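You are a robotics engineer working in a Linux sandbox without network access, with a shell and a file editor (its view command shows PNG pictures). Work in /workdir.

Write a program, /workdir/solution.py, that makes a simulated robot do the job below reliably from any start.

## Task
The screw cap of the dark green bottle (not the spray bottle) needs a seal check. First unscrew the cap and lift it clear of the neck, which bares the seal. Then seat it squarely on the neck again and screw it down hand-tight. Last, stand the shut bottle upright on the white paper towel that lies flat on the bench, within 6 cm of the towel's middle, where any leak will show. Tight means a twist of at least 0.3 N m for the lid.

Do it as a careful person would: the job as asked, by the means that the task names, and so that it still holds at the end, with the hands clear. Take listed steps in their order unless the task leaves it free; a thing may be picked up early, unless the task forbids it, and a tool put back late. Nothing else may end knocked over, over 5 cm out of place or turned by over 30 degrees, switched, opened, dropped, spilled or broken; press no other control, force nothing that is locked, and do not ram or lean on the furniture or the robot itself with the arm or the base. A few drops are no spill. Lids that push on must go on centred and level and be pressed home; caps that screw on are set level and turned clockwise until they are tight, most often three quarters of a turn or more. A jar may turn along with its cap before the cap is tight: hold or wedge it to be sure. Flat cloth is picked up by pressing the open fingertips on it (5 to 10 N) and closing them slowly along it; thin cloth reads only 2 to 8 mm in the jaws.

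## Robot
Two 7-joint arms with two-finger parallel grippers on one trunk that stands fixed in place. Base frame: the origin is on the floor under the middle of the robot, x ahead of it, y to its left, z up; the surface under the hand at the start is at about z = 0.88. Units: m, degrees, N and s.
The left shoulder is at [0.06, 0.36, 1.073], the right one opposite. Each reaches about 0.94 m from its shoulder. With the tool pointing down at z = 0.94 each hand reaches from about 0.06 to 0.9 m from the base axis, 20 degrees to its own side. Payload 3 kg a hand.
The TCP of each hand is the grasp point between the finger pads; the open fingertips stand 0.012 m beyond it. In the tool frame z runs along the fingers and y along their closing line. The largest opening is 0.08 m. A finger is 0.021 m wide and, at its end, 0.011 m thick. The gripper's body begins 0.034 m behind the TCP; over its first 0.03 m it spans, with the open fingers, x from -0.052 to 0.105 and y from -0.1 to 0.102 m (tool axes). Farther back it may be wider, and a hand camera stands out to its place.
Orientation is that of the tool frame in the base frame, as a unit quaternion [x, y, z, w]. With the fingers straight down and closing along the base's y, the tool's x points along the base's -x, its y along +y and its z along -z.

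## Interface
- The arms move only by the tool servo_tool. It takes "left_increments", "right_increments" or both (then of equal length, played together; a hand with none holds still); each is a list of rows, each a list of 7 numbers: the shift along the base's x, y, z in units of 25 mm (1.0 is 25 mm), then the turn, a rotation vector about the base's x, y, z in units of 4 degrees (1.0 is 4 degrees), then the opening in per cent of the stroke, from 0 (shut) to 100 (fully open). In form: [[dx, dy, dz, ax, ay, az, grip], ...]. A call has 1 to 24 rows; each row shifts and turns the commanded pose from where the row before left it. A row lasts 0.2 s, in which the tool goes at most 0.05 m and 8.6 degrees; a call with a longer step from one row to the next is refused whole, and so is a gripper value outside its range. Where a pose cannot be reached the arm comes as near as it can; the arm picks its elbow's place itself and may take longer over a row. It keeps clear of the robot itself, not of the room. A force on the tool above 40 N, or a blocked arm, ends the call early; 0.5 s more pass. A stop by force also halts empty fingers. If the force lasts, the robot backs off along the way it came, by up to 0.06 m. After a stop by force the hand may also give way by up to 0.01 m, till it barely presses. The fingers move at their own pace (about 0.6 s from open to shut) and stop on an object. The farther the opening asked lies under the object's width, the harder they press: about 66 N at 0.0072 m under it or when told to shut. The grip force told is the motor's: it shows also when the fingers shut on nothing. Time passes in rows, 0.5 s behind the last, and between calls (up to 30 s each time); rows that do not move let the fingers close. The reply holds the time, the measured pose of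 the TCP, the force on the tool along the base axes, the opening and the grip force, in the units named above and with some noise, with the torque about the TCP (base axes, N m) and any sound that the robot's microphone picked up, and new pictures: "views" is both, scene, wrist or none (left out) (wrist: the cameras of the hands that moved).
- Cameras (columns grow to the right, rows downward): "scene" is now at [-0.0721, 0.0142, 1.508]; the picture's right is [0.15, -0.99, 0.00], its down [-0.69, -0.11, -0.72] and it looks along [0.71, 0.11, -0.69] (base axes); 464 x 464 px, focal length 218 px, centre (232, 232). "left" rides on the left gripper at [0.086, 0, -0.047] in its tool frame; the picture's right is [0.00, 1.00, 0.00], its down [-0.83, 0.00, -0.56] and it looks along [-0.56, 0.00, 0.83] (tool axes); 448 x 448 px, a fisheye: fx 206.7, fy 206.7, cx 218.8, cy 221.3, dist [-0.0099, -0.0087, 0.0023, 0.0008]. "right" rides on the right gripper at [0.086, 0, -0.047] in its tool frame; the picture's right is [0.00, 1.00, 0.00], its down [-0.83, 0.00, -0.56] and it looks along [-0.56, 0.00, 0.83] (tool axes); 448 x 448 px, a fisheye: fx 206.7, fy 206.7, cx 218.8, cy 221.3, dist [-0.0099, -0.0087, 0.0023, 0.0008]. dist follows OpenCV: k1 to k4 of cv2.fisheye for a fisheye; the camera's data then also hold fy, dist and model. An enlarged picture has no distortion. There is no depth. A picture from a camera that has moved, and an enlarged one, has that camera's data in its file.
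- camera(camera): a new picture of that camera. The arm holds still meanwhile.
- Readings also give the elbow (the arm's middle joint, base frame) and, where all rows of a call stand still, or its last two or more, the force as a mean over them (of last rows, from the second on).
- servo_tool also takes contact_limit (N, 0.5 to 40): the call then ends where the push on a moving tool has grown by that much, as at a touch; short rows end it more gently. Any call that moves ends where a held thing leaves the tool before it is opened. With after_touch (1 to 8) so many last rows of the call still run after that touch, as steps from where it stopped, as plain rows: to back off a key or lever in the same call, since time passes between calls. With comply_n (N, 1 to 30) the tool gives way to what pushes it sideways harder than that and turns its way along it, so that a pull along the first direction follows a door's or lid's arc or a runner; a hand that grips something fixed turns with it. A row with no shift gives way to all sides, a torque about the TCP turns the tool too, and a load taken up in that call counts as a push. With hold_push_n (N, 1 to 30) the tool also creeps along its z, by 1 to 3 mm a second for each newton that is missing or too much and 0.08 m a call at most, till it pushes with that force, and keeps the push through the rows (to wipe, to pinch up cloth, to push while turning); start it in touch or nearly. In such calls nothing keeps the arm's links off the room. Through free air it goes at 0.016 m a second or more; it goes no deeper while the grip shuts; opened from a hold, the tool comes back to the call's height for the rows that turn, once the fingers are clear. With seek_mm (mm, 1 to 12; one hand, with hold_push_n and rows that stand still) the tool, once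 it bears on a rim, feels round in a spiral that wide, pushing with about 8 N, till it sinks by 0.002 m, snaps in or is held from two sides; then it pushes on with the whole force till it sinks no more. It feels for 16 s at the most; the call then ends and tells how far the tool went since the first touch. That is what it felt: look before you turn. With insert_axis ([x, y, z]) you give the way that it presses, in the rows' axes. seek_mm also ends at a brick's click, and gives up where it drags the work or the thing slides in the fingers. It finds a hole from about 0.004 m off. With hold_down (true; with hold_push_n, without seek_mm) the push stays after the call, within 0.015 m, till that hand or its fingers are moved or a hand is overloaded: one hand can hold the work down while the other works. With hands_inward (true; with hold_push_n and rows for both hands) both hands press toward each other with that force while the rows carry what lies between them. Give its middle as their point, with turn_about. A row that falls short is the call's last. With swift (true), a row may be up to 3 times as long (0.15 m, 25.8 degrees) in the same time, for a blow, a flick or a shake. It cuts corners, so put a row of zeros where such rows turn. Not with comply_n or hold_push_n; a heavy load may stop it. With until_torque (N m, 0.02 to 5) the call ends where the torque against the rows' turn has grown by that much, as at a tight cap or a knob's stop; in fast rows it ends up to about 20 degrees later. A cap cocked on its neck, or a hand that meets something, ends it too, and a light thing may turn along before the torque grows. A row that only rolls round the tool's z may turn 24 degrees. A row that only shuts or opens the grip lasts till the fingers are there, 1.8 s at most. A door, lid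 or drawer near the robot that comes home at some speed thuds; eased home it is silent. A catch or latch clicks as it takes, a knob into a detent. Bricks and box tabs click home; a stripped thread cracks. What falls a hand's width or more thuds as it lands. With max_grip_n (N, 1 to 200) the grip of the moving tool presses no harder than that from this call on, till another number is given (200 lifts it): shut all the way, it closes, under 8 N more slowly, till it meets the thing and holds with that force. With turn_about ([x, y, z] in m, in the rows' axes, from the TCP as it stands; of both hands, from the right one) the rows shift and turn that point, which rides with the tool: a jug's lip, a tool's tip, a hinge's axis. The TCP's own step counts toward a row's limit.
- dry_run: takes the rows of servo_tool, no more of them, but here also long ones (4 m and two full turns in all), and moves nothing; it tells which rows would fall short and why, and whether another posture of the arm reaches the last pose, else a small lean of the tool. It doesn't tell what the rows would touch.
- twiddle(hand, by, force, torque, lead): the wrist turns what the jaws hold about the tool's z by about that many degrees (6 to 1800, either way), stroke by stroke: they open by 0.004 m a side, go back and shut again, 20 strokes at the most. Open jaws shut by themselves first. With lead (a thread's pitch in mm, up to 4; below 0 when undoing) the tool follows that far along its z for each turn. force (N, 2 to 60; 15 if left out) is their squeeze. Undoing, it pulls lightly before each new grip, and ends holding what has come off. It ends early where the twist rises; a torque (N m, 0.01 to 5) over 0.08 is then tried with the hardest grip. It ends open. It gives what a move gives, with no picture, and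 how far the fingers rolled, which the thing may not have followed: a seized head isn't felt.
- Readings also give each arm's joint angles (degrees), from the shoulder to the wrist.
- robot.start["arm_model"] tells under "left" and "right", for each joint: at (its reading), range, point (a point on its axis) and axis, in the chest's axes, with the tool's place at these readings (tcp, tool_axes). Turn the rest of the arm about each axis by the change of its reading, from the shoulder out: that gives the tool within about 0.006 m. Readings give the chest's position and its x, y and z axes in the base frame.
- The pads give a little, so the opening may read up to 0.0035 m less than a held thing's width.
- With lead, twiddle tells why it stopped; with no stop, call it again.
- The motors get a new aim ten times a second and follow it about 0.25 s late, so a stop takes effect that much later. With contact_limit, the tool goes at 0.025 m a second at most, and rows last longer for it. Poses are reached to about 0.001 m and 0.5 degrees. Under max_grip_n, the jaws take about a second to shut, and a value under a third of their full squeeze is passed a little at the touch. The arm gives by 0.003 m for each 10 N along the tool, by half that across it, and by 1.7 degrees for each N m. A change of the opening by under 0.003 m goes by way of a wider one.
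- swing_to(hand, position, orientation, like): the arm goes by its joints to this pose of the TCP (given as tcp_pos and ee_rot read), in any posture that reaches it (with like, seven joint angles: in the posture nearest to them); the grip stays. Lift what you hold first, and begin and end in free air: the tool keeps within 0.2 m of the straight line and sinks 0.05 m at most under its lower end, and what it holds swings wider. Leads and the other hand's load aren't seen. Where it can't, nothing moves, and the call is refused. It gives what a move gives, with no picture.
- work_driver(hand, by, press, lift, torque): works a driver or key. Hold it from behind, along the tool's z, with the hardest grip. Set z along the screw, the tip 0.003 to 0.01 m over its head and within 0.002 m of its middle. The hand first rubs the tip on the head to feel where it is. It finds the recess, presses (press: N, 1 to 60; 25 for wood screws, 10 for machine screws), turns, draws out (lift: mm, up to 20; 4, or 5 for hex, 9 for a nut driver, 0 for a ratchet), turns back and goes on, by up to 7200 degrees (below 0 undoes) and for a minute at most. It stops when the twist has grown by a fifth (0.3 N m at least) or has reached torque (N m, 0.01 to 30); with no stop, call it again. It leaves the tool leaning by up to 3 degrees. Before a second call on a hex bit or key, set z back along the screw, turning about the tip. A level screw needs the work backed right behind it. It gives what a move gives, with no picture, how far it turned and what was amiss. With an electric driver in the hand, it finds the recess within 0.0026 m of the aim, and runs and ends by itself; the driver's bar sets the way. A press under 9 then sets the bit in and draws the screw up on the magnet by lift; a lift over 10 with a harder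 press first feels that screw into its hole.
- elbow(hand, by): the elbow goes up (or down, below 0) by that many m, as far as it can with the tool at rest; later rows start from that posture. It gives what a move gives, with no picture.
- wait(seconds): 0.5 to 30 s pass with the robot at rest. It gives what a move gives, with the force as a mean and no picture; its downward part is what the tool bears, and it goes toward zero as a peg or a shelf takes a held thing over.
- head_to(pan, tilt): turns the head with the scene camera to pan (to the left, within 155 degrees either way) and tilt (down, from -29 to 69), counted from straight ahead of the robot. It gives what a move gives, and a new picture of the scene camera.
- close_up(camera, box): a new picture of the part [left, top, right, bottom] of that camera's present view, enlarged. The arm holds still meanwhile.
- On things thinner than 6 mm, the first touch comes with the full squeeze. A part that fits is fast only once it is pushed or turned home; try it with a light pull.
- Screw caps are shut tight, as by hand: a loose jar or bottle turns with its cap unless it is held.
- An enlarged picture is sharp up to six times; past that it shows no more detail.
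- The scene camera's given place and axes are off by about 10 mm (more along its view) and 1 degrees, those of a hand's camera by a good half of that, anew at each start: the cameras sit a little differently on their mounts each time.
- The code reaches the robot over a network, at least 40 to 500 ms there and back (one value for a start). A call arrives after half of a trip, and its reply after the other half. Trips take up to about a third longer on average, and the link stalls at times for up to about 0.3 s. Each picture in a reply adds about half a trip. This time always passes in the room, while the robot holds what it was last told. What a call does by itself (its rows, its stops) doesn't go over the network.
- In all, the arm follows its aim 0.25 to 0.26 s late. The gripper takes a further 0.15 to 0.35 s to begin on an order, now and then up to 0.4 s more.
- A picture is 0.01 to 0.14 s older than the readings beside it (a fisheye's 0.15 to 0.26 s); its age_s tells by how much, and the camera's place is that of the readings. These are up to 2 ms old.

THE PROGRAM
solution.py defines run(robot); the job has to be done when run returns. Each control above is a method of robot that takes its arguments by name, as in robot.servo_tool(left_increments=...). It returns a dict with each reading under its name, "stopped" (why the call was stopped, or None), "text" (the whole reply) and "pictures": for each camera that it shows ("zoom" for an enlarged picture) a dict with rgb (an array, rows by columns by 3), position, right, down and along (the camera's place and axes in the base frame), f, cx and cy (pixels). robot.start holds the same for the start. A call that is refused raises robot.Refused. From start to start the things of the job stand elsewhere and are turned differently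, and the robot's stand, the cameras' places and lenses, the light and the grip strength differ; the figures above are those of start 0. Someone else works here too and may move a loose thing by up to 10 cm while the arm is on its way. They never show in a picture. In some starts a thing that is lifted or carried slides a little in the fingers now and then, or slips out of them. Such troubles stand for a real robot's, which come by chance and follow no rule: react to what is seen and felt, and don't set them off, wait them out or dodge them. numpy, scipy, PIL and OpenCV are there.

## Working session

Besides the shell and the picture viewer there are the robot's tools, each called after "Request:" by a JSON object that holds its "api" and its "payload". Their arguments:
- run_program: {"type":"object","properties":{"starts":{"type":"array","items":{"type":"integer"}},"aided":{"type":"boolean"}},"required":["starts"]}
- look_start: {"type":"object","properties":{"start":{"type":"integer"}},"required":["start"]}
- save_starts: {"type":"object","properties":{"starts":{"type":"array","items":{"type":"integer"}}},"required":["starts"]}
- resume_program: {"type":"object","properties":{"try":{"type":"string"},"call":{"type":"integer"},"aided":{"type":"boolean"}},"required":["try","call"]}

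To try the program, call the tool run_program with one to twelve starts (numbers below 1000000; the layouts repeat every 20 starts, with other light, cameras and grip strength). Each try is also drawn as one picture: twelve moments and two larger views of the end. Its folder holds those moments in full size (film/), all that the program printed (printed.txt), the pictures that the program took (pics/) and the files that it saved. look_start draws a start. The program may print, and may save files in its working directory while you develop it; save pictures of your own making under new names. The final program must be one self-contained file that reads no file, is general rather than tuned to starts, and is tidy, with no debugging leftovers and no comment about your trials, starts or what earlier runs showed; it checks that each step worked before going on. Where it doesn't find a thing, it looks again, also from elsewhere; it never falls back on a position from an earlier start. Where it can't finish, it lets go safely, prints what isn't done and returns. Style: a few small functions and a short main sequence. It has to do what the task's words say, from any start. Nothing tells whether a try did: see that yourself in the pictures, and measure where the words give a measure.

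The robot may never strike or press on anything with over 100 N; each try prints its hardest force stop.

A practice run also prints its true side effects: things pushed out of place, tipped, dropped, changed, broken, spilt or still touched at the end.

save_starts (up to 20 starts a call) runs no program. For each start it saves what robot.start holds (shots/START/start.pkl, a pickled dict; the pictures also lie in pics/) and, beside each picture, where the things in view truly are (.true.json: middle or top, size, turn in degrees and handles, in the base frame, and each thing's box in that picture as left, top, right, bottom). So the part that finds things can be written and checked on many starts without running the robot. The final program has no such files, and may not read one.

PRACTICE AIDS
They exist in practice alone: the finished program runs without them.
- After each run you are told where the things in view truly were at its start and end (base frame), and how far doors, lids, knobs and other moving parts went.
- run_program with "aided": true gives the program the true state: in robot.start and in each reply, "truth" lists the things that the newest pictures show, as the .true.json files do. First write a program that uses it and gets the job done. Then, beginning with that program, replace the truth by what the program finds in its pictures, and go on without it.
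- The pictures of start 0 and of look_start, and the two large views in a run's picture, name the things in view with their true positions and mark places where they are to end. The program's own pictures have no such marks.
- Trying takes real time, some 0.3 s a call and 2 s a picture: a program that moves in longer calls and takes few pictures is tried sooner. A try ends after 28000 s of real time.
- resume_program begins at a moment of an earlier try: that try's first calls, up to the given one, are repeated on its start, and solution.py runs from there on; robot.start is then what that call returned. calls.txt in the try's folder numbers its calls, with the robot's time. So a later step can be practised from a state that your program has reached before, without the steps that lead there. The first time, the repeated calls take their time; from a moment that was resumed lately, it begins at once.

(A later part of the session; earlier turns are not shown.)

```bash
cd /workdir && ls && cat final.py
```

```text
__pycache__
data.py
dev.py
final.py
kin.py
lg
m.png
mont.py
old_motion.py
part_dev.py
part_inject.py
part_motion.py
part_vision.py
pics
runs
shots
slips.py
solution.py
start0
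t1.py
t2.py
t3.py
t4.py
t5.py
t6.py
t7.py
test_vis.py
vis.py
"""Seal check on the green bottle.

The left hand holds the bottle by its body, the right hand takes the cap off and screws it down
again, and the left hand stands the bottle on the paper towel. Lengths are in m, angles in degrees.
"""
import cv2
import numpy as np
from scipy.optimize import least_squares
from scipy.spatial.transform import Rotation

UP = np.array([0.0, 0.0, 1.0])
SHOULDER = {"left": np.array([0.06, 0.36]), "right": np.array([0.06, -0.36])}
BENCH = 0.88
SEARCH = np.array([[0.20, -0.60], [0.92, 0.60]])  # corners of the bench's part within reach
TOWEL_SIZE = (0.23, 0.205)
# Outline of the bottle above its label: heights over its foot, and the radii there.
HEIGHTS = np.linspace(0.085, 0.186, 51)
RADII = np.interp(HEIGHTS, [0.115, 0.122, 0.130, 0.150, 0.161, 0.168, 0.170],
                  [0.032, 0.031, 0.0277, 0.017, 0.0125, 0.013, 0.0148])
CAP_GRIP, FETCH_GRIP, HOLD_GRIP, CARRY_GRIP = 0.180, 0.174, 0.075, 0.090  # over the foot
CAP_WIDTH, BODY_WIDTH = 0.0283, 0.0622  # as the shut jaws read them
PITCH = 0.004
TIGHT = 0.5  # N m


class Failed(Exception):
    """A step could not be done."""


# ---------------------------------------------------------------- seeing

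def axes(pic):
    return np.array([pic["right"], pic["down"], pic["along"]])


def bend(pic, angle):
    """Distance from the picture's centre, in focal lengths, of a ray at this angle to the axis."""
    if pic.get("model") != "fisheye":
        return np.tan(np.minimum(angle, 1.5))
    return angle * np.polyval([*pic["dist"][::-1], 1], angle ** 2)


def project(pic, points):
    x, y, z = np.moveaxis((points - pic["position"]) @ axes(pic).T, -1, 0)
    side = np.hypot(x, y) + 1e-9
    scale = pic["f"] * bend(pic, np.arctan2(side, z)) / side
    return pic["cx"] + scale * x, pic["cy"] + scale * y


def rays(pic, cols, rows):
    x, y = (cols - pic["cx"]) / pic["f"], (rows - pic["cy"]) / pic["f"]
    side, angles = np.hypot(x, y) + 1e-9, np.linspace(0, 1.5, 600)
    angle = np.interp(side, bend(pic, angles), angles)
    return np.stack([x, y, side / np.tan(angle)], -1) @ axes(pic)


def at_height(pic, ray, z):
    """Where falling rays cross the level z."""
    length = (z - pic["position"][2]) / np.minimum(ray[..., 2], -0.01)
    return pic["position"][:2] + ray[..., :2] * length[..., None]


def tint(pic):
    """The camera's colour cast, as the whitest things in the picture show it."""
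    pixels = cv2.blur(pic["rgb"], (3, 3)).reshape(-1, 3)
    pale = pixels.min(1)
    return np.maximum(np.median(pixels[pale >= np.percentile(pale, 98)], axis=0), 1)


def balanced(pic):
    """The picture without its colour cast, scaled so that its brightest things read 1."""
    rgb = cv2.GaussianBlur(np.float32(pic["rgb"] / pic["tint"]), (0, 0), 0.6)
    return rgb / max(np.percentile(rgb.min(-1), 97.5), 0.01)


def greenness(pic):
    red, green, blue = np.moveaxis(balanced(pic), -1, 0)
    excess = np.min([green - 0.7 * red - 0.3 * blue, green - red + 0.025, 2 * (green - blue)], axis=0)
    return np.clip((excess / (green + 0.1) - 0.03) / 0.06, 0, 1)


def fit_bottle(pic, green, box, guess):
    """Fits the upright bottle's outline to the green in a box; gives its foot and the overlap."""
    left, top, width, height = box
    pad, stride = 3 + max(width, height) // 5, 1 + max(width, height) // 70
    rows, cols = np.mgrid[max(top - pad, 0):min(top + height + pad, green.shape[0]):stride,
                          max(left - pad, 0):min(left + width + pad, green.shape[1]):stride].reshape(2, -1)
    ray, seen = rays(pic, cols, rows)[:, None], green[rows, cols]
    soft = stride * np.linalg.norm(guess + 0.14 * UP - pic["position"]) / pic["f"]

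    def gaps(foot):
        return np.linalg.norm(at_height(pic, ray, foot[2] + HEIGHTS) - foot[:2], axis=-1) - RADII

    def outline(foot):
        return 0.5 - 0.5 * np.tanh(gaps(foot).min(1) / soft)

    def fit(start, used):
        return least_squares(lambda foot: np.r_[(outline(foot) - seen)[used], (foot[2] - BENCH) / 0.01],
                             start, x_scale=0.002, max_nfev=20).x

    foot = fit(guess, slice(None))
    # The upright wall mirrors the bench, so the last word goes to the shoulder and the cap.
    foot = fit(foot, HEIGHTS[gaps(foot).argmin(1)] > 0.112)
    drawn = outline(foot)
    return foot, np.minimum(drawn, seen).sum() / np.maximum(drawn, seen).sum()


def find_bottle(pic):
    """The foot of the upright green bottle, or None."""
    green = greenness(pic)
    mask = cv2.morphologyEx(np.uint8(green > 0.5), cv2.MORPH_CLOSE, np.ones((5, 5)))
    _, _, boxes, middles = cv2.connectedComponentsWithStats(mask)
    best, best_overlap = None, 0.65
    for box, middle in zip(boxes[1:], middles[1:]):
        spot = at_height(pic, rays(pic, *middle), BENCH + 0.125)
        area = box[4] * (np.linalg.norm(above(spot, 0.125) - pic["position"]) / pic["f"]) ** 2
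        if 0.0015 < area < 0.014 and np.all((SEARCH[0] < spot) & (spot < SEARCH[1])):
            foot, overlap = fit_bottle(pic, green, box[:4], above(spot, 0))
            if overlap > best_overlap and abs(foot[2] - BENCH) < 0.05:
                best, best_overlap = foot, overlap
    return best


def find_towel(pic, near=(0.65, 0.0), reach=0.35, cell=0.005):
    """The middle of the white sheet of the towel's size within reach of a place, or None."""
    rgb = balanced(pic)
    pale = rgb.min(-1)
    white = np.clip((pale / (rgb.max(-1) + 1e-3) - 0.74) / 0.1, 0, 1) * np.clip((pale - 0.35) / 0.15, 0, 1)
    x, y = np.mgrid[-reach - 0.2:reach + 0.2:cell, -reach - 0.2:reach + 0.2:cell]
    places = np.stack([x + near[0], y + near[1], np.full_like(x, BENCH + 0.005)], -1)
    plan = cv2.remap(np.float32(white), *np.float32(project(pic, places)), cv2.INTER_LINEAR)
    u, v = np.mgrid[-40:41, -40:41] * cell
    score = np.zeros_like(plan)
    for turn in np.radians(np.arange(0, 180, 7.5)):
        outside = np.maximum(abs(u * np.cos(turn) + v * np.sin(turn)) - TOWEL_SIZE[0] / 2,
                             abs(v * np.cos(turn) - u * np.sin(turn)) - TOWEL_SIZE[1] / 2)
        sheet, border = outside < 0, (outside > 0.005) & (outside < 0.035)
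        score = np.maximum(score, cv2.filter2D(plan, -1, sheet / sheet.sum() - border / border.sum()))
    score[np.hypot(x, y) > reach] = 0
    return places.reshape(-1, 3)[score.argmax()] if score.max() > 0.6 else None


# ---------------------------------------------------------------- moving

def apart(a, b):
    """The level distance of two places; endless if one was not found."""
    return np.inf if a is None or b is None else np.linalg.norm(a[:2] - b[:2])


def above(spot, height):
    return np.r_[spot[:2], BENCH + height]


def behind(spot, rot, gap, height):
    return above(spot - gap * rot.apply(UP), height)


def level(heading):
    """The hand's orientation with level fingers and its camera on top."""
    ahead = np.array([np.cos(np.radians(heading)), np.sin(np.radians(heading)), 0])
    return Rotation.from_matrix(np.c_[UP, np.cross(ahead, UP), ahead])


class Arm:
    """One arm with its hand and camera; both arms share the newest readings."""

    def __init__(self, robot, readings, side):
        self.robot, self.readings, self.side = robot, readings, side
        self.grip = 100
        self.loose = 100 if side == "left" else 55  # the right fingers work beside the left camera
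        self.tint = tint(robot.start["pictures"][side])
        self.offset = np.zeros(3)  # error of the camera's place, in tool axes

    def read(self, name):
        return np.array(self.readings[f"{self.side}_{name}"])

    pos = property(lambda self: self.read("tcp_pos"))
    rot = property(lambda self: Rotation.from_quat(self.read("ee_rot")))
    plumb = property(lambda self: Rotation.align_vectors([-UP], [self.rot.apply(UP)])[0] * self.rot)
    wrist = property(lambda self: self.read("joint angles")[6])
    twist = property(lambda self: self.read("ft_torque")[2])

    def holds(self, width):
        return abs(self.read("opening") - width) < 0.0025

    def picture(self):
        pic = self.robot.camera(camera=self.side)["pictures"][self.side]
        return dict(pic, tint=self.tint, position=pic["position"] + self.rot.apply(self.offset))

    def step(self, shift=(0, 0, 0), turn=(0, 0, 0), grip=None, speed=0.15, spin=40, rest=2, **options):
        """Shifts and turns the tool evenly; gives the reason if it was stopped."""
        shift, turn = np.array(shift, float), np.array(turn, float)
        self.grip = self.grip if grip is None else grip
        count = int(np.ceil(5 * max(np.linalg.norm(shift) / speed, np.linalg.norm(turn) / spin, 1e-3)))
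        rows = [[*(shift / count / 0.025).tolist(), *(turn / count / 4).tolist(), self.grip]] * count
        rows += [[0] * 6 + [self.grip]] * rest
        for first in range(0, len(rows), 24):
            reply = self.robot.servo_tool(**{f"{self.side}_increments": rows[first:first + 24]}, **options)
            self.readings.update(reply)
            if reply["stopped"]:
                return reply["stopped"]
        return None

    def turn_for(self, rot):
        return np.zeros(3) if rot is None else (rot * self.rot.inv()).as_rotvec(degrees=True)

    def go(self, pos, rot=None, **options):
        return self.step(pos - self.pos, self.turn_for(rot), **options)

    def roll_to(self, angle):
        """Winds the wrist of the downward hand to this joint angle."""
        if abs(angle - self.wrist) > 3:
            self.step(turn=UP * (angle - self.wrist) * (1 if self.side == "left" else -1), spin=100)

    def rise(self, height):
        if self.pos[2] < BENCH + height - 0.005:
            self.go(above(self.pos, height))

    def withdraw(self):
        self.step(-0.05 * self.rot.apply(UP), speed=0.06)
        self.rise(0.26)

    def set_down(self, depth):
        """Lowers what the hand holds till it stands, and lets go."""
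        if self.read("opening") > 0.01:
            self.step(-UP * depth, contact_limit=4)
        self.step(grip=self.loose)

    def park(self):
        """Takes the hand out of the head camera's view of the bench."""
        spot = np.array([0.45, 1.2 * SHOULDER[self.side][1], 1.25])
        if apart(self.pos, spot) > 0.01:
            self.rise(0.34)
            if self.rot.apply(UP)[2] < -0.9:
                self.roll_to(0)
            self.go(spot, Rotation.from_quat([0, 1, 0, 0]), grip=100, speed=0.2)


def step_aside(right, spot):
    """Takes the right hand to where it sees the spot and leaves room for the left hand."""
    right.rise(0.26)
    right.go(above(np.minimum(spot[:2] - [0.08, 0.17], [0.70, 0]), 0.33), right.plumb, grip=100)


def carry(arm, spot, width, lift, rot=None):
    """Takes the bottle toward the spot for as long as the grip stays sound, and sets it down there."""
    arm.step(grip=0)
    opening = arm.read("opening")
    if arm.holds(width):
        stopped = arm.step(UP * lift, speed=0.05)
        count = int(apart(arm.pos, spot) / 0.05) + 1
        way, turn = (spot - arm.pos) * [1, 1, 0], arm.turn_for(rot)
        for _ in range(count):
            if stopped or abs(arm.read("opening") - opening) > 0.0015:
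                break
            stopped = arm.step(way / count, turn / count, rest=0, contact_limit=6)
        arm.set_down(lift + 0.01)
    else:
        arm.step(grip=100)


# ---------------------------------------------------------------- finding

def views(right):
    """Pictures of the bench from more and more places."""
    robot = right.robot
    for pan, tilt in ((0, 40), (-20, 45), (20, 45)):
        pic = robot.head_to(pan=pan, tilt=tilt)["pictures"]["scene"]
        yield dict(pic, tint=tint(robot.start["pictures"]["scene"]))
        right.park()
    for y in (-0.2, 0.1):
        right.go(np.array([0.55, y, 1.28]))
        yield right.picture()


def survey(right, find, name):
    """The rough place of a thing."""
    for pic in views(right):
        found = find(pic)
        if found is not None:
            return found
    raise Failed(f"the {name} is nowhere to be seen")


def hover(arm, foot):
    """Centres the downward hand over the bottle; gives the bottle's foot, or None if it is lost."""
    for _ in range(5):
        arm.go(above(foot, 0.26), arm.plumb)
        seen = find_bottle(arm.picture())
        if seen is None:
            arm.roll_to(arm.wrist - 90 if arm.wrist > -100 else 105)
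        elif apart(seen, arm.pos) < 0.008:
            return seen
        else:
            foot = seen
    return None


def sight_bottle(arm, foot):
    """Looks from all sides, which gives the exact foot and the camera's error; None if they disagree."""
    arm.offset = np.zeros(3)
    arm.go(np.r_[foot[:2], arm.pos[2]], arm.plumb, grip=100)
    if hover(arm, foot) is None:
        return None
    terms, feet = [], []
    for angle in (-165, -75, 15, 105):
        arm.roll_to(angle)
        seen = find_bottle(arm.picture())
        if seen is not None:
            terms.append(np.c_[np.eye(3), -arm.rot.as_matrix()[:, :2]])
            feet.append(seen)
    if len(feet) < 3:
        return None
    answer = np.linalg.lstsq(np.concatenate(terms), np.concatenate(feet), rcond=None)[0]
    if abs(np.array(terms) @ answer - feet)[:, :2].max() > 0.003:
        return None
    arm.offset = np.r_[answer[3:], answer[2] - BENCH]
    return above(answer, 0)


def peer(left, foot, rot):
    """The bottle's foot as the level left hand sees it from behind and above, or None."""
    left.go(behind(foot, rot, 0.09, 0.28), rot)
    return find_bottle(left.picture())


def sight_towel(right, towel):
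    """The towel's middle as seen from close by."""
    for _ in range(3):
        step_aside(right, towel)
        seen = find_towel(right.picture(), towel, 0.2)
        if seen is not None:
            return seen
        towel = survey(right, find_towel, "towel")
    raise Failed("the towel is not seen from close by")


# ---------------------------------------------------------------- taking hold

def fetch(arm, foot, spot):
    """Moves the bottle by its cap to a spot where both hands can work on it."""
    arm.go(above(foot, 0.21), arm.plumb)
    still_there = apart(find_bottle(arm.picture()), foot) < 0.01
    if still_there and not arm.go(above(foot, FETCH_GRIP), arm.plumb, contact_limit=6):
        carry(arm, spot, CAP_WIDTH, 0.015)
    arm.withdraw()


def reach_round(left, foot, rot, height):
    """Slides the open level hand round the bottle; tells if the way was free."""
    return not (left.go(behind(foot, rot, 0.06, height), rot, contact_limit=5)
                or left.go(above(foot, height), rot, contact_limit=5))


def clasp(left, right, foot):
    """Shuts the left hand round the bottle while the right camera watches; tells if it holds."""
    step_aside(right, foot)
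    x, y = foot[:2] - SHOULDER["left"]
    rot = level(min(np.degrees(np.arctan2(y, x)) - 30, -65 if foot[0] > 0.5 else -78))
    glimpse = peer(left, foot, rot)
    if apart(glimpse, foot) > 0.03 or left.go(behind(foot, rot, 0.09, HOLD_GRIP), rot, contact_limit=5):
        return False
    seen = hover(right, foot)
    if apart(seen, foot) > 0.006:
        return False
    if reach_round(left, seen, rot, HOLD_GRIP) and apart(find_bottle(right.picture()), left.pos) < 0.004:
        left.step(grip=0)
        if left.holds(BODY_WIDTH):
            left.offset += rot.inv().apply((seen - glimpse) * [1, 1, 0])
            return True
        left.step(grip=100)
    left.go(behind(foot, rot, 0.09, HOLD_GRIP), speed=0.06)
    return False


def hold_bottle(left, right, towel):
    """Ends with the bottle standing in the left hand, well short of the things round the towel."""
    for _ in range(6):
        left.park()
        foot = survey(right, find_bottle, "green bottle")
        arm = right
        if apart(foot, SHOULDER["right"]) > max(0.70, apart(foot, SHOULDER["left"])):
            arm = left
            right.park()
        foot = sight_bottle(arm, foot)
        if foot is not None:
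            spot = above(np.clip(foot[:2], [0.41, -0.15], [np.clip(towel[0] - 0.23, 0.45, 0.54), 0.15]), 0)
            if arm is left or apart(foot, spot) > 0.04:
                fetch(arm, foot, spot)
            elif clasp(left, right, foot):
                return
        step_aside(right, np.array([0.5, -0.1]))
    raise Failed("the left hand gets no hold on the bottle")


# ---------------------------------------------------------------- the cap

def grip_cap(right, cap, angle):
    """Shuts the fingers on the cap with the wrist wound to this angle."""
    right.step(grip=right.loose, rest=0)
    right.roll_to(angle)
    right.go(cap, right.plumb)
    right.step(grip=0)
    if not right.holds(CAP_WIDTH):
        raise Failed("the cap is not between the fingers")


def unscrew(left, right):
    """Turns the cap till a light pull lifts it; gives the place where it sat."""
    foot = hover(right, left.pos)
    if apart(foot, left.pos) > 0.01:
        raise Failed("the cap is not over the left hand")
    cap = above(foot, CAP_GRIP)
    right.roll_to(105)
    right.go(cap + UP * 0.03, right.plumb, grip=60)
    if right.go(cap, right.plumb, contact_limit=6):
        raise Failed("something is in the way of the cap")
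    for _ in range(4):
        grip_cap(right, cap, 105)
        for angle, spin in ((30, 25), (275, 70)):
            right.step(UP * PITCH * angle / 360, UP * angle, spin=spin)
        if not right.step(UP * 0.012, contact_limit=8):
            return cap
    raise Failed("the cap does not come off")


def lift_and_seat(right, cap):
    """Lifts the loose cap clear and sets it on the neck again; gives its place there."""
    right.step(UP * 0.045, speed=0.05, rest=4)
    right.step(-UP * 0.025, speed=0.05)
    if not right.holds(CAP_WIDTH):
        raise Failed("the cap has slipped from the fingers")
    right.go(cap - UP * 0.002, right.plumb, contact_limit=3)
    for reach in (7, 11):
        on_rim = right.pos[2] > cap[2] + 0.006
        if on_rim:
            right.step(rest=5, hold_push_n=5, seek_mm=reach)
    return np.r_[right.pos[:2], cap[2] + 0.002]


def screw_down(right, cap):
    """Turns the cap till it is tight; gives the angle that took, or 0 if it never got tight."""
    turned = 0
    for _ in range(3):
        grip_cap(right, cap, -200)
        for _ in range(20):
            if right.wrist > 85 or right.twist >= TIGHT:
                break
            if right.step(turn=-UP * min(95 - right.wrist, 150), rest=0, hold_push_n=4, until_torque=0.2):
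                # The last bit goes in small steps, with the twist read at rest.
                for _ in range(8):
                    if right.wrist < 112 and right.twist < TIGHT:
                        right.step(turn=-UP * 4, spin=10, rest=3)
        turned += right.wrist + 200
        if right.twist >= TIGHT:
            return turned
    return 0


def check_seal(left, right):
    """Cap off and on again; a cap that binds within half a turn is cocked and is set anew."""
    for _ in range(3):
        cap = unscrew(left, right)
        turned = screw_down(right, lift_and_seat(right, cap))
        right.step(grip=right.loose)
        right.withdraw()
        if turned > 180 and left.holds(BODY_WIDTH):
            return
    raise Failed("the cap does not go on square and tight")


# ---------------------------------------------------------------- the towel

def stand_on_towel(left, right, towel):
    """Sets the bottle down, looks with the hand clear, and takes it again if it stands off the middle."""
    right.roll_to(0)
    towel = sight_towel(right, towel)
    # A higher grip keeps the hand's underside over the low things beside the towel.
    left.step(grip=100)
    left.go(above(left.pos, CARRY_GRIP), speed=0.05)
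    for _ in range(5):
        carry(left, towel, BODY_WIDTH, 0.04, level(-55))
        foot, rot = left.pos, left.rot
        left.withdraw()
        foot = peer(left, foot, rot)
        if foot is None:
            foot = peer(left, survey(right, find_bottle, "upright bottle"), rot)
        towel = sight_towel(right, towel)
        if apart(foot, towel) < 0.04:
            return
        foot = None if foot is None else peer(left, foot, rot)
        if foot is None or not reach_round(left, foot, rot, CARRY_GRIP):
            break
    raise Failed("the bottle cannot be brought to the towel's middle")


def run(robot):
    readings = dict(robot.start)
    left, right = Arm(robot, readings, "left"), Arm(robot, readings, "right")
    to_do = ["take the cap off and screw it down again", "stand the bottle on the towel"]
    try:
        left.park()
        towel = survey(right, find_towel, "towel")
        hold_bottle(left, right, towel)
        check_seal(left, right)
        to_do.pop(0)
        stand_on_towel(left, right, towel)
    except (Failed, robot.Refused) as trouble:
        print(f"Not done: {'; '.join(to_do)} ({trouble}).")
        for arm in (right, left):
            if arm.grip == 0:
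                arm.set_down(0.07)
            arm.withdraw()
```

```bash
cd /workdir && cat part_dev.py part_inject.py lg; python slips.py 014
```

```text
_run = run
class _Log:
    def __init__(s, robot):
        s._r = robot; s.start = robot.start; s.Refused = robot.Refused; s.n = 0; s.last = {}
    def __getattr__(s, name):
        def call(**k):
            r = getattr(s._r, name)(**k); s.n += 1
            f = lambda v, d=0, m=1: "[" + " ".join("%.*f" % (d, e * m) for e in v) + "]"
            line = "#%d %.0fs %s" % (s.n, r.get("time_s", -1), name[:6])
            for h in ("left", "right"):
                if h + "_increments" in k or k.get("hand") == h:
                    line += " %s p%s F%s T%s o%.1f/%.0f q%s" % (h[0].upper(), f(r[h + "_tcp_pos"], 1, 1000), f(r[h + "_force"], 1), f(r[h + "_ft_torque"], 2), r[h + "_opening"] * 1000, r[h + "_grip_force"], f(r[h + "_joint angles"]))
            line += " " + " ".join("%s=%s" % (a, b) for a, b in k.items() if not a.endswith("increments"))
            extra = [l for l in r["text"].split("\n") if not l.startswith(("left_", "right_", "chest", "head", "time_s")) and "joints allow" not in l and "truth" not in l and name == "servo_tool"]
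            if extra: line += " >> " + " | ".join(extra).replace("the force on the tool changed by as much as was asked; the commanded pose now lies on the row's line, as far along as the tool got", "touch")
            for t in r.get("truth") or []:
                if t["name"] in ("green cleaner bottle", "lid", "paper towel"):
                    moved = np.linalg.norm(np.array(t["centre"]) - s.last.get(t["name"], 0)) > 0.003
                    if moved or (r.get("pictures") and t["name"] != "paper towel"):
                        s.last[t["name"]] = np.array(t["centre"])
                        line += " TRUE %s%s y%s t%s" % (t["name"][:3], f(t["centre"], 0, 1000), t.get("yaw"), t.get("tilt"))
            print(line)
            return r
        return call
def _traced(fn):
    def call(*a, **k):
        r = fn(*a, **k); print("  ", fn.__name__, r); return r
    return call
for _n in ("find_bottle", "find_towel", "find_cap", "find_fallen", "sight_bottle", "carry", "clasp", "screw_down"):
    if _n in globals(): globals()[_n] = _traced(globals()[_n])
def run(robot):
    np.set_printoptions(precision=4, suppress=True, linewidth=200)
    import contextlib
    with open("log.txt", "w", buffering=1) as f, contextlib.redirect_stdout(f):
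        _run(_Log(robot))
    print(*[l.strip() for l in open("log.txt") if l.startswith("Not done")])

_run2 = _run
def _run(robot):
    b = [t for t in robot.start["truth"] if t["name"] == "green cleaner bottle"][0]["centre"]
    mode = {469: "A", 541: "B", 451: "C", 549: "D", 411: "E", 486: "F", 614: "G", 481: "H"}.get(round(b[0] * 1000))
    print("MODE", mode)
    G = globals()
    def once(name, change):
        fn = G[name]; done = []
        def call(*a, **k):
            if done: return fn(*a, **k)
            done.append(1); print("INJECT", name); return change(fn, *a, **k)
        G[name] = call
    if mode == "A": once("sight_bottle", lambda fn, arm, foot: fn(arm, foot + [0.06, 0.09, 0]))
    if mode == "B": once("clasp", lambda fn, l, r, foot: fn(l, r, foot + [-0.015, 0.012, 0]))
    if mode == "C": once("sight_towel", lambda fn, r, t: fn(r, t) + [-0.03, -0.07, 0])
    if mode == "G": once("fetch", lambda fn, arm, foot, spot: fn(arm, foot + [-0.02, 0.035, 0], spot))
    if mode == "F": once("screw_down", lambda fn, r, c: fn(r, c) * 0)
    if mode == "E": SHOULDER["right"] = SHOULDER["right"] + [0, -0.04]
    if mode == "H":
        def fail(fn, right, cap):
            right.step(UP * 0.04); raise Failed("made-up trouble")
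        once("lift_and_seat", fail)
    if mode == "D":
        step = Arm.step; n = [0]
        def dropping(self, *a, **k):
            if self.side == "left" and k.get("contact_limit") == 6:
                n[0] += 1
                if n[0] == 3:
                    print("INJECT drop"); step(self, grip=88, rest=0); self.grip = 0
            return step(self, *a, **k)
        Arm.step = dropping
    _run2(robot)
#!/bin/bash
# lg run from to
awk -v a=$2 -v b=$3 '/^#/{n=substr($1,2)+0} n>=a&&n<=b' runs/$1/log.txt | sed -E 's/ q\[([^ ]* ){6}([^]]*)\]/ w\2/; s/ -1s camera camera=/ cam /; s/servo_ //; s/TRUE //g; s/views=wrist //; s/contact_limit/cl/; s/hold_push_n/hp/; s/until_torque/ut/; s/ \((right|left) hand\)//; s/the torque grew by the amount asked[^|]*/torque/' | cut -c1-${4:-200}
014_start40 turned  
014_start41 turned  
014_start42 turned  
014_start43 turned #64 SLID L gre [-1.  0. -6.] o50.7 
014_start44 turned  
014_start45 turned  
014_start46 turned  Not done: take the cap off and screw it down again; stand the bottle on the towel (made-up trouble).
014_start53 turned  
```

```bash
cd /workdir && grep -n "INJECT\|MODE\|screw_down" runs/014_*/log.txt; ./lg 014_start46 34 50
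```

```text
runs/014_start40/log.txt:1:MODE A
runs/014_start40/log.txt:8:INJECT sight_bottle
runs/014_start40/log.txt:66:   screw_down 267.6
runs/014_start41/log.txt:1:MODE B
runs/014_start41/log.txt:65:INJECT clasp
runs/014_start41/log.txt:140:   screw_down 265.2
runs/014_start42/log.txt:1:MODE C
runs/014_start42/log.txt:65:   screw_down 261.8
runs/014_start42/log.txt:70:INJECT sight_towel
runs/014_start43/log.txt:1:MODE D
runs/014_start43/log.txt:65:   screw_down 266.9
runs/014_start43/log.txt:79:INJECT drop
runs/014_start44/log.txt:1:MODE E
runs/014_start44/log.txt:101:   screw_down 254.0
runs/014_start45/log.txt:1:MODE F
runs/014_start45/log.txt:54:INJECT screw_down
runs/014_start45/log.txt:63:   screw_down 267.1
runs/014_start45/log.txt:91:   screw_down 266.2
runs/014_start46/log.txt:1:MODE H
runs/014_start46/log.txt:52:INJECT lift_and_seat
runs/014_start53/log.txt:1:MODE G
runs/014_start53/log.txt:29:INJECT fetch
runs/014_start53/log.txt:131:   screw_down 266.6
#34 100s R p[481.0 21.4 1061.3] F[1.2 -0.2 -1.5] T[-0.03 -0.03 0.01] o28.1/54 w76 
#35 105s R p[482.5 21.4 1066.0] F[0.1 -0.3 -0.4] T[-0.03 0.01 -0.02] o28.1/55 w-199  lid[482 20 1064] y-89.0 t0
#36 107s R p[481.6 21.2 1077.5] F[-0.3 -0.1 -0.1] T[0.00 0.00 0.02] o28.1/55 w-199 cl=8 lid[481 20 1076] y-89.0 t0
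INJECT lift_and_seat
#37 109s R p[479.8 22.8 1116.6] F[-0.2 -0.2 0.8] T[0.03 -0.02 0.00] o28.1/55 w-200  lid[479 21 1115] y-89.0 t0
Not done: take the cap off and screw it down again; stand the bottle on the towel (made-up trouble).
#38 112s R p[479.9 21.1 1075.0] F[-0.5 -1.0 0.2] T[0.02 0.02 -0.01] o28.1/54 w-199 cl=4 >> stopped in row 3: touch lid[479 20 1073] y-89.0 t0
#39 114s R p[481.1 21.2 1074.8] F[0.6 -0.8 0.4] T[-0.01 -0.04 -0.02] o44.4/0 w-199  >> heard: thud lid[365 -120 888] y-35.0 t180
#40 116s R p[482.6 21.7 1126.3] F[-0.9 -0.3 -0.2] T[0.01 0.01 -0.01] o44.4/0 w-200 
#41 118s R p[482.0 21.1 1139.9] F[-0.9 -0.1 0.4] T[0.01 0.04 0.00] o44.4/0 w-200 
#42 119s L p[482.9 20.2 959.0] F[-1.0 0.4 1.2] T[0.01 0.01 0.00] o61.0/54 w19 cl=4 >> stopped in row 1: touch
#43 121s L p[482.9 20.2 959.0] F[1.3 0.3 -0.4] T[0.03 -0.03 0.03] o79.6/0 w19 
#44 123s L p[472.3 68.9 958.0] F[-0.4 0.1 0.6] T[-0.01 0.00 -0.06] o79.6/0 w19 
#45 126s L p[471.6 69.1 1142.3] F[0.5 -0.1 0.4] T[0.02 0.00 -0.01] o79.6/0 w45 
```

```bash
cd /workdir && ./lg 014_start43 58 100 170; cat slips.py
```

```text
#58 129s L p[551.7 -134.2 969.7] F[0.4 -0.1 -0.2] T[-0.02 -0.02 -0.01] o62.3/66 w21 
#59 131s L p[551.9 -134.2 1010.2] F[-0.2 -0.5 -0.3] T[-0.01 -0.01 0.00] o62.3/67 w24  gre[552 -136 1012] y-45.0 t0 lid[552 -136 1099] y-4.0 t0
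#60 133s L p[587.2 -108.8 1010.4] F[-0.7 -0.5 0.0] T[0.04 0.01 0.02] o62.3/66 w25 cl=6 gre[588 -110 1012] y-42.0 t0 lid[588 -110 1099] y-1.0 t0
#61 136s L p[622.1 -84.5 1010.5] F[0.1 -0.5 0.1] T[0.05 0.00 0.02] o62.3/66 w27 cl=6 gre[623 -86 1012] y-39.0 t0 lid[623 -86 1100] y2.0 t0
INJECT drop
#62 137s L p[622.1 -84.6 1010.5] F[-0.3 0.0 0.1] T[0.02 0.03 0.02] o70.3/0 w27  gre[622 -86 971] y-39.0 t0 lid[622 -86 1059] y2.0 t0
#63 138s L p[627.0 -81.9 1018.2] F[-1.6 0.7 13.6] T[-0.03 -0.02 -0.02] o55.0/66 w27 cl=6 >> stopped in row 1: touch gre[628 -84 971] y-39.0 t0 lid[628 -85 1059] y2.0 t0
#64 140s L p[627.6 -82.2 1023.7] F[-0.2 1.7 10.9] T[0.09 -0.07 0.02] o50.7/37 w27 cl=4 >> stopped in row 1: touch
#65 142s L p[628.0 -82.0 1023.4] F[0.8 1.1 0.3] T[0.01 0.01 0.01] o80.1/0 w27 
   carry None
#66 144s L p[609.6 -34.9 1017.0] F[-0.9 0.7 0.5] T[0.01 -0.02 0.01] o80.1/0 w27 
#67 146s L p[609.2 -34.5 1140.0] F[0.6 -0.1 0.2] T[0.00 -0.02 -0.02] o80.1/0 w41 
#68 147s L p[595.7 1.2 1160.4] F[-0.3 0.0 -0.2] T[-0.02 0.03 0.01] o80.1/0 w44 
#69 cam left gre[628 -84 971] y-39.0 t0 lid[628 -84 1059] y2.0 t0
   find_bottle [ 0.6274 -0.0838  0.8795]
#70 150s R p[700.0 -130.2 1209.8] F[0.3 -0.3 0.2] T[-0.02 -0.04 0.02] o79.4/0 w-2 
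#71 cam right gre[628 -84 971] y-39.0 t0 lid[628 -84 1059] y2.0 t0
   find_towel [0.8   0.04  0.885]
#72 151s L p[595.8 1.2 1160.4] F[-0.4 -0.1 -0.6] T[0.00 0.00 0.04] o80.1/0 w44 
#73 cam left gre[628 -84 971] y-39.0 t0 lid[628 -84 1059] y2.0 t0
   find_bottle [ 0.6268 -0.0824  0.8811]
#74 162s L p[606.5 -26.2 969.1] F[-0.2 -0.1 0.1] T[-0.05 -0.02 -0.01] o80.1/0 w22 cl=5
#75 165s L p[627.3 -81.9 970.5] F[-0.4 -0.4 -1.0] T[-0.02 0.03 -0.01] o80.1/0 w22 cl=5
#76 167s L p[627.3 -81.8 970.5] F[0.3 0.6 -0.2] T[0.00 -0.01 -0.01] o62.4/67 w22 
#77 169s L p[626.6 -81.5 1011.1] F[-0.6 0.7 0.3] T[0.01 -0.01 0.03] o62.4/67 w26  gre[627 -84 1012] y-39.0 t0 lid[627 -84 1099] y2.0 t0
#78 171s L p[661.6 -57.4 1009.9] F[-0.8 -0.6 -0.2] T[0.01 0.01 -0.04] o62.0/65 w27 cl=6 gre[663 -61 1010] y-32.0 t0 lid[664 -61 1097] y9.0 t0
#79 173s L p[696.4 -33.3 1010.5] F[-0.4 -0.2 -0.4] T[0.02 0.02 0.01] o62.0/65 w28 cl=6 gre[698 -37 1010] y-29.0 t0 lid[699 -37 1098] y12.0 t0
#80 176s L p[731.0 -9.7 1011.0] F[0.8 0.6 -0.9] T[0.00 0.02 -0.01] o62.0/65 w30 cl=6 gre[733 -14 1011] y-26.0 t0 lid[733 -14 1098] y15.0 t0
#81 178s L p[764.5 15.1 1011.0] F[-0.5 0.1 0.4] T[-0.01 0.03 -0.03] o62.0/65 w32 cl=6 gre[767 11 1011] y-23.0 t0 lid[767 11 1098] y18.0 t0
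#82 180s L p[800.2 38.8 1010.1] F[0.3 0.3 -0.9] T[-0.01 -0.01 -0.01] o62.0/65 w34 cl=6 gre[803 35 1010] y-20.0 t0 lid[803 34 1097] y21.0 t0
#83 183s L p[800.3 38.2 971.9] F[0.1 0.2 -0.4] T[-0.01 0.02 0.01] o62.0/65 w31 cl=4 >> stopped in row 2: touch gre[803 35 972] y-20.0 t0 lid[803 34 1059] y21.0 t0
#84 185s L p[799.2 38.2 971.1] F[0.1 -0.1 -0.3] T[0.00 -0.04 0.02] o80.0/0 w31 
   carry None
#85 187s L p[771.2 80.2 971.4] F[-0.7 -0.1 0.9] T[-0.01 -0.02 0.00] o80.0/0 w29 
#86 189s L p[771.2 79.4 1139.5] F[-0.6 -0.1 -0.8] T[-0.02 0.01 -0.04] o80.0/0 w44 
#87 190s L p[748.6 112.4 1160.8] F[-0.3 0.6 0.9] T[0.00 0.04 0.01] o80.0/0 w46 
#88 cam left gre[802 35 972] y-20.0 t0 lid[802 35 1059] y21.0 t0
   find_bottle [0.7974 0.039  0.8881]
#89 193s R p[699.9 -130.3 1209.8] F[0.9 0.3 -0.3] T[-0.01 0.00 0.02] o79.4/0 w-2 
#90 cam right gre[802 35 972] y-20.0 t0 lid[802 35 1059] y21.0 t0
   find_towel [0.795 0.035 0.885]
import re,sys,glob,numpy as np
for d in sorted(glob.glob(f'runs/{sys.argv[1]}_start*'),key=lambda d:int(d.split('start')[1])):
    ev=[]; pos={}; last=None; ref={}; turned=[]; end=''
    for l in open(d+'/log.txt'):
        if l.startswith('turned'): turned.append(l.split()[1])
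        if l.startswith('Not done'): end=l.strip()
        if not l.startswith('#'): continue
        n=l.split()[0]
        for m in re.finditer(r'TRUE (\w+)\[([^]]*)\] y(\S+) t(\S+)',l):
            new=np.array(m.group(2).split(),float); k=m.group(1)
            h=re.search(r' ([LR]) p\[([^]]*)\].* o([\d.]+)/(\d+)',l)
            if k in pos and np.linalg.norm((new-pos[k])[:2])>12 and (k=='pap' or k=='gre' and not (h and int(h.group(4))>20)): ev.append(f'{n} MOVED {k} {pos[k]}->{new}')
            if k=='gre' and m.group(4)!='None' and float(m.group(4))>10 and 'tip' not in ref: ev.append(f'{n} TILT {m.group(4)}'); ref['tip']=1
            pos[k]=new
        h=re.search(r' ([LR]) p\[([^]]*)\].* o([\d.]+)/(\d+)',l)
        if h:
            side=h.group(1); p=np.array(h.group(2).split(),float)
            if int(h.group(4))>20:
                k='lid' if float(h.group(3))<45 else 'gre'
                rel=pos.get(k,p)-p
                if side not in ref: ref[side]=rel
                elif abs(rel[2]-ref[side][2])>5: ev.append(f'{n} SLID {side} {k} {(rel-ref[side]).round()} o{h.group(3)}'); ref[side]=rel
            else: ref.pop(side,None)
        if 'leant' in l and 'lean' not in ref: ev.append(n+' LEANT'); ref['lean']=1
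    print(d[5:],'turned',*turned,'; '.join(ev)[:300],end)
```

```bash
cd /workdir && ls runs | cut -d_ -f1 | sort | uniq -c | tr '\n' ' '; echo; for b in 008 009 010 011 012 013; do python slips.py $b 2>/dev/null | grep -E "SLID|MOVED" | cut -c1-260; done
```

```text
      1 002       1 003       1 004       1 005       1 007       4 008       1 009       1 010      10 011      12 012      12 013       8 014 
008_start1 turned #23 SLID R lid [  1.   0. -14.] o28.5; #25 SLID R lid [94. -1. 15.] o28.5; #26 MOVED gre [541. -86. 971.]->[446. -85. 972.]; #68 SLID R lid [-2.  2. 11.] o28.5; #84 SLID L gre [-3. -0. 26.] o62.3 
008_start2 turned #58 SLID L gre [ 1.  1. 24.] o60.9 
008_start3 turned #58 SLID L gre [-1. -1. 28.] o62.7 
008_start4 turned #26 SLID L lid [ -1.   0. -15.] o28.3; #28 SLID L lid [ 1. 67. 15.] o28.3; #29 MOVED gre [411. 218. 971.]->[410. 151. 972.]; #71 SLID R lid [-0.  0.  9.] o28.3; #92 SLID L gre [ 1.  0. 30.] o62.3 
010_start4 turned #3 SLID R lid [  2.  -1. -20.] o28.5; #5 SLID R lid [-1.  0. 20.] o28.5; #8 SLID R lid [  0.   0. -20.] o28.5; #10 SLID R lid [-0. -1. 20.] o28.5 
011_start5 turned 268.1 #44 SLID R lid [ 0.  2. 12.] o28.4; #45 SLID R lid [  0.  -1. -12.] o28.4; #68 SLID L gre [-0.  1. 28.] o61.1 
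011_start6 turned 264.7 #65 SLID L gre [-0.  1. 28.] o60.9 
011_start7 turned 269.7 #66 SLID L gre [-1.  0. 28.] o61.1 
011_start8 turned 264.9 #67 SLID L gre [-2. -0. 27.] o61.8 
011_start9 turned 265.5 #67 SLID L gre [ 0. -1. 25.] o62.3 
011_start10 turned 260.2 #44 SLID R lid [-1.  0. 15.] o28.4; #45 SLID R lid [  0.   0. -14.] o28.4; #67 SLID L gre [ 0.  0. 29.] o62.2 
011_start11 turned 259.0 #44 SLID R lid [-2. -1. 14.] o28.4; #45 SLID R lid [  1.   0. -14.] o28.4; #67 SLID L gre [-1.  1. 28.] o61.7 
011_start12 turned 266.2 #64 SLID L gre [  0.   0. -16.] o61.1; #65 SLID L gre [ 0. -0. -6.] o61.1; #67 SLID L gre [ 0.  0. 10.] o61.1 
012_start13 turned 267.6 #19 SLID R lid [ -1.   1. -13.] o28.2; #102 LEANT; #105 MOVED gre [ 703.  429. 1014.]->[790. 284. 912.]; #105 TILT 90 Not done: the bottle has slipped from the fingers
012_start14 turned 269.0 #101 LEANT; #103 MOVED gre [ 676.  479. 1012.]->[710. 303. 912.]; #103 TILT 90 Not done: the bottle has slipped from the fingers
012_start17 turned 266.5 #78 LEANT; #80 MOVED gre [ 654.  481. 1014.]->[764. 317. 912.]; #80 TILT 90; #81 MOVED gre [764. 317. 912.]->[745. 279. 911.] Not done: the bottle has slipped from the fingers
012_start18 turned 257.4 #78 LEANT; #80 MOVED gre [ 613.  481. 1012.]->[653. 365. 912.]; #80 TILT 90 Not done: the bottle has slipped from the fingers
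012_start19 turned 269.3 #58 SLID L gre [ 0. -1. -6.] o62.1; #80 LEANT; #82 MOVED gre [ 677.  431. 1007.]->[626. 277. 912.]; #82 TILT 90; #83 MOVED gre [626. 277. 912.]->[425. -10. 911.] Not done: the bottle has slipped from the fingers
012_start21 turned 265.8 #58 SLID L gre [ -1.   0. -16.] o61.2 
012_start22 turned 267.2 #78 LEANT; #80 MOVED gre [ 685.  484. 1013.]->[707. 312. 912.]; #80 TILT 90 Not done: the bottle has slipped from the fingers
012_start23 turned 266.2 #78 LEANT; #80 MOVED gre [670. 469. 985.]->[703. 374. 912.]; #80 TILT 90 Not done: the bottle has slipped from the fingers
013_start32 turned 264.6 #79 SLID L gre [  0.  -1. -24.] o61.1 
```

```bash
cd /workdir && cp final.py solution.py && python -c "import solution; print('ok')"
```

```text
ok
```

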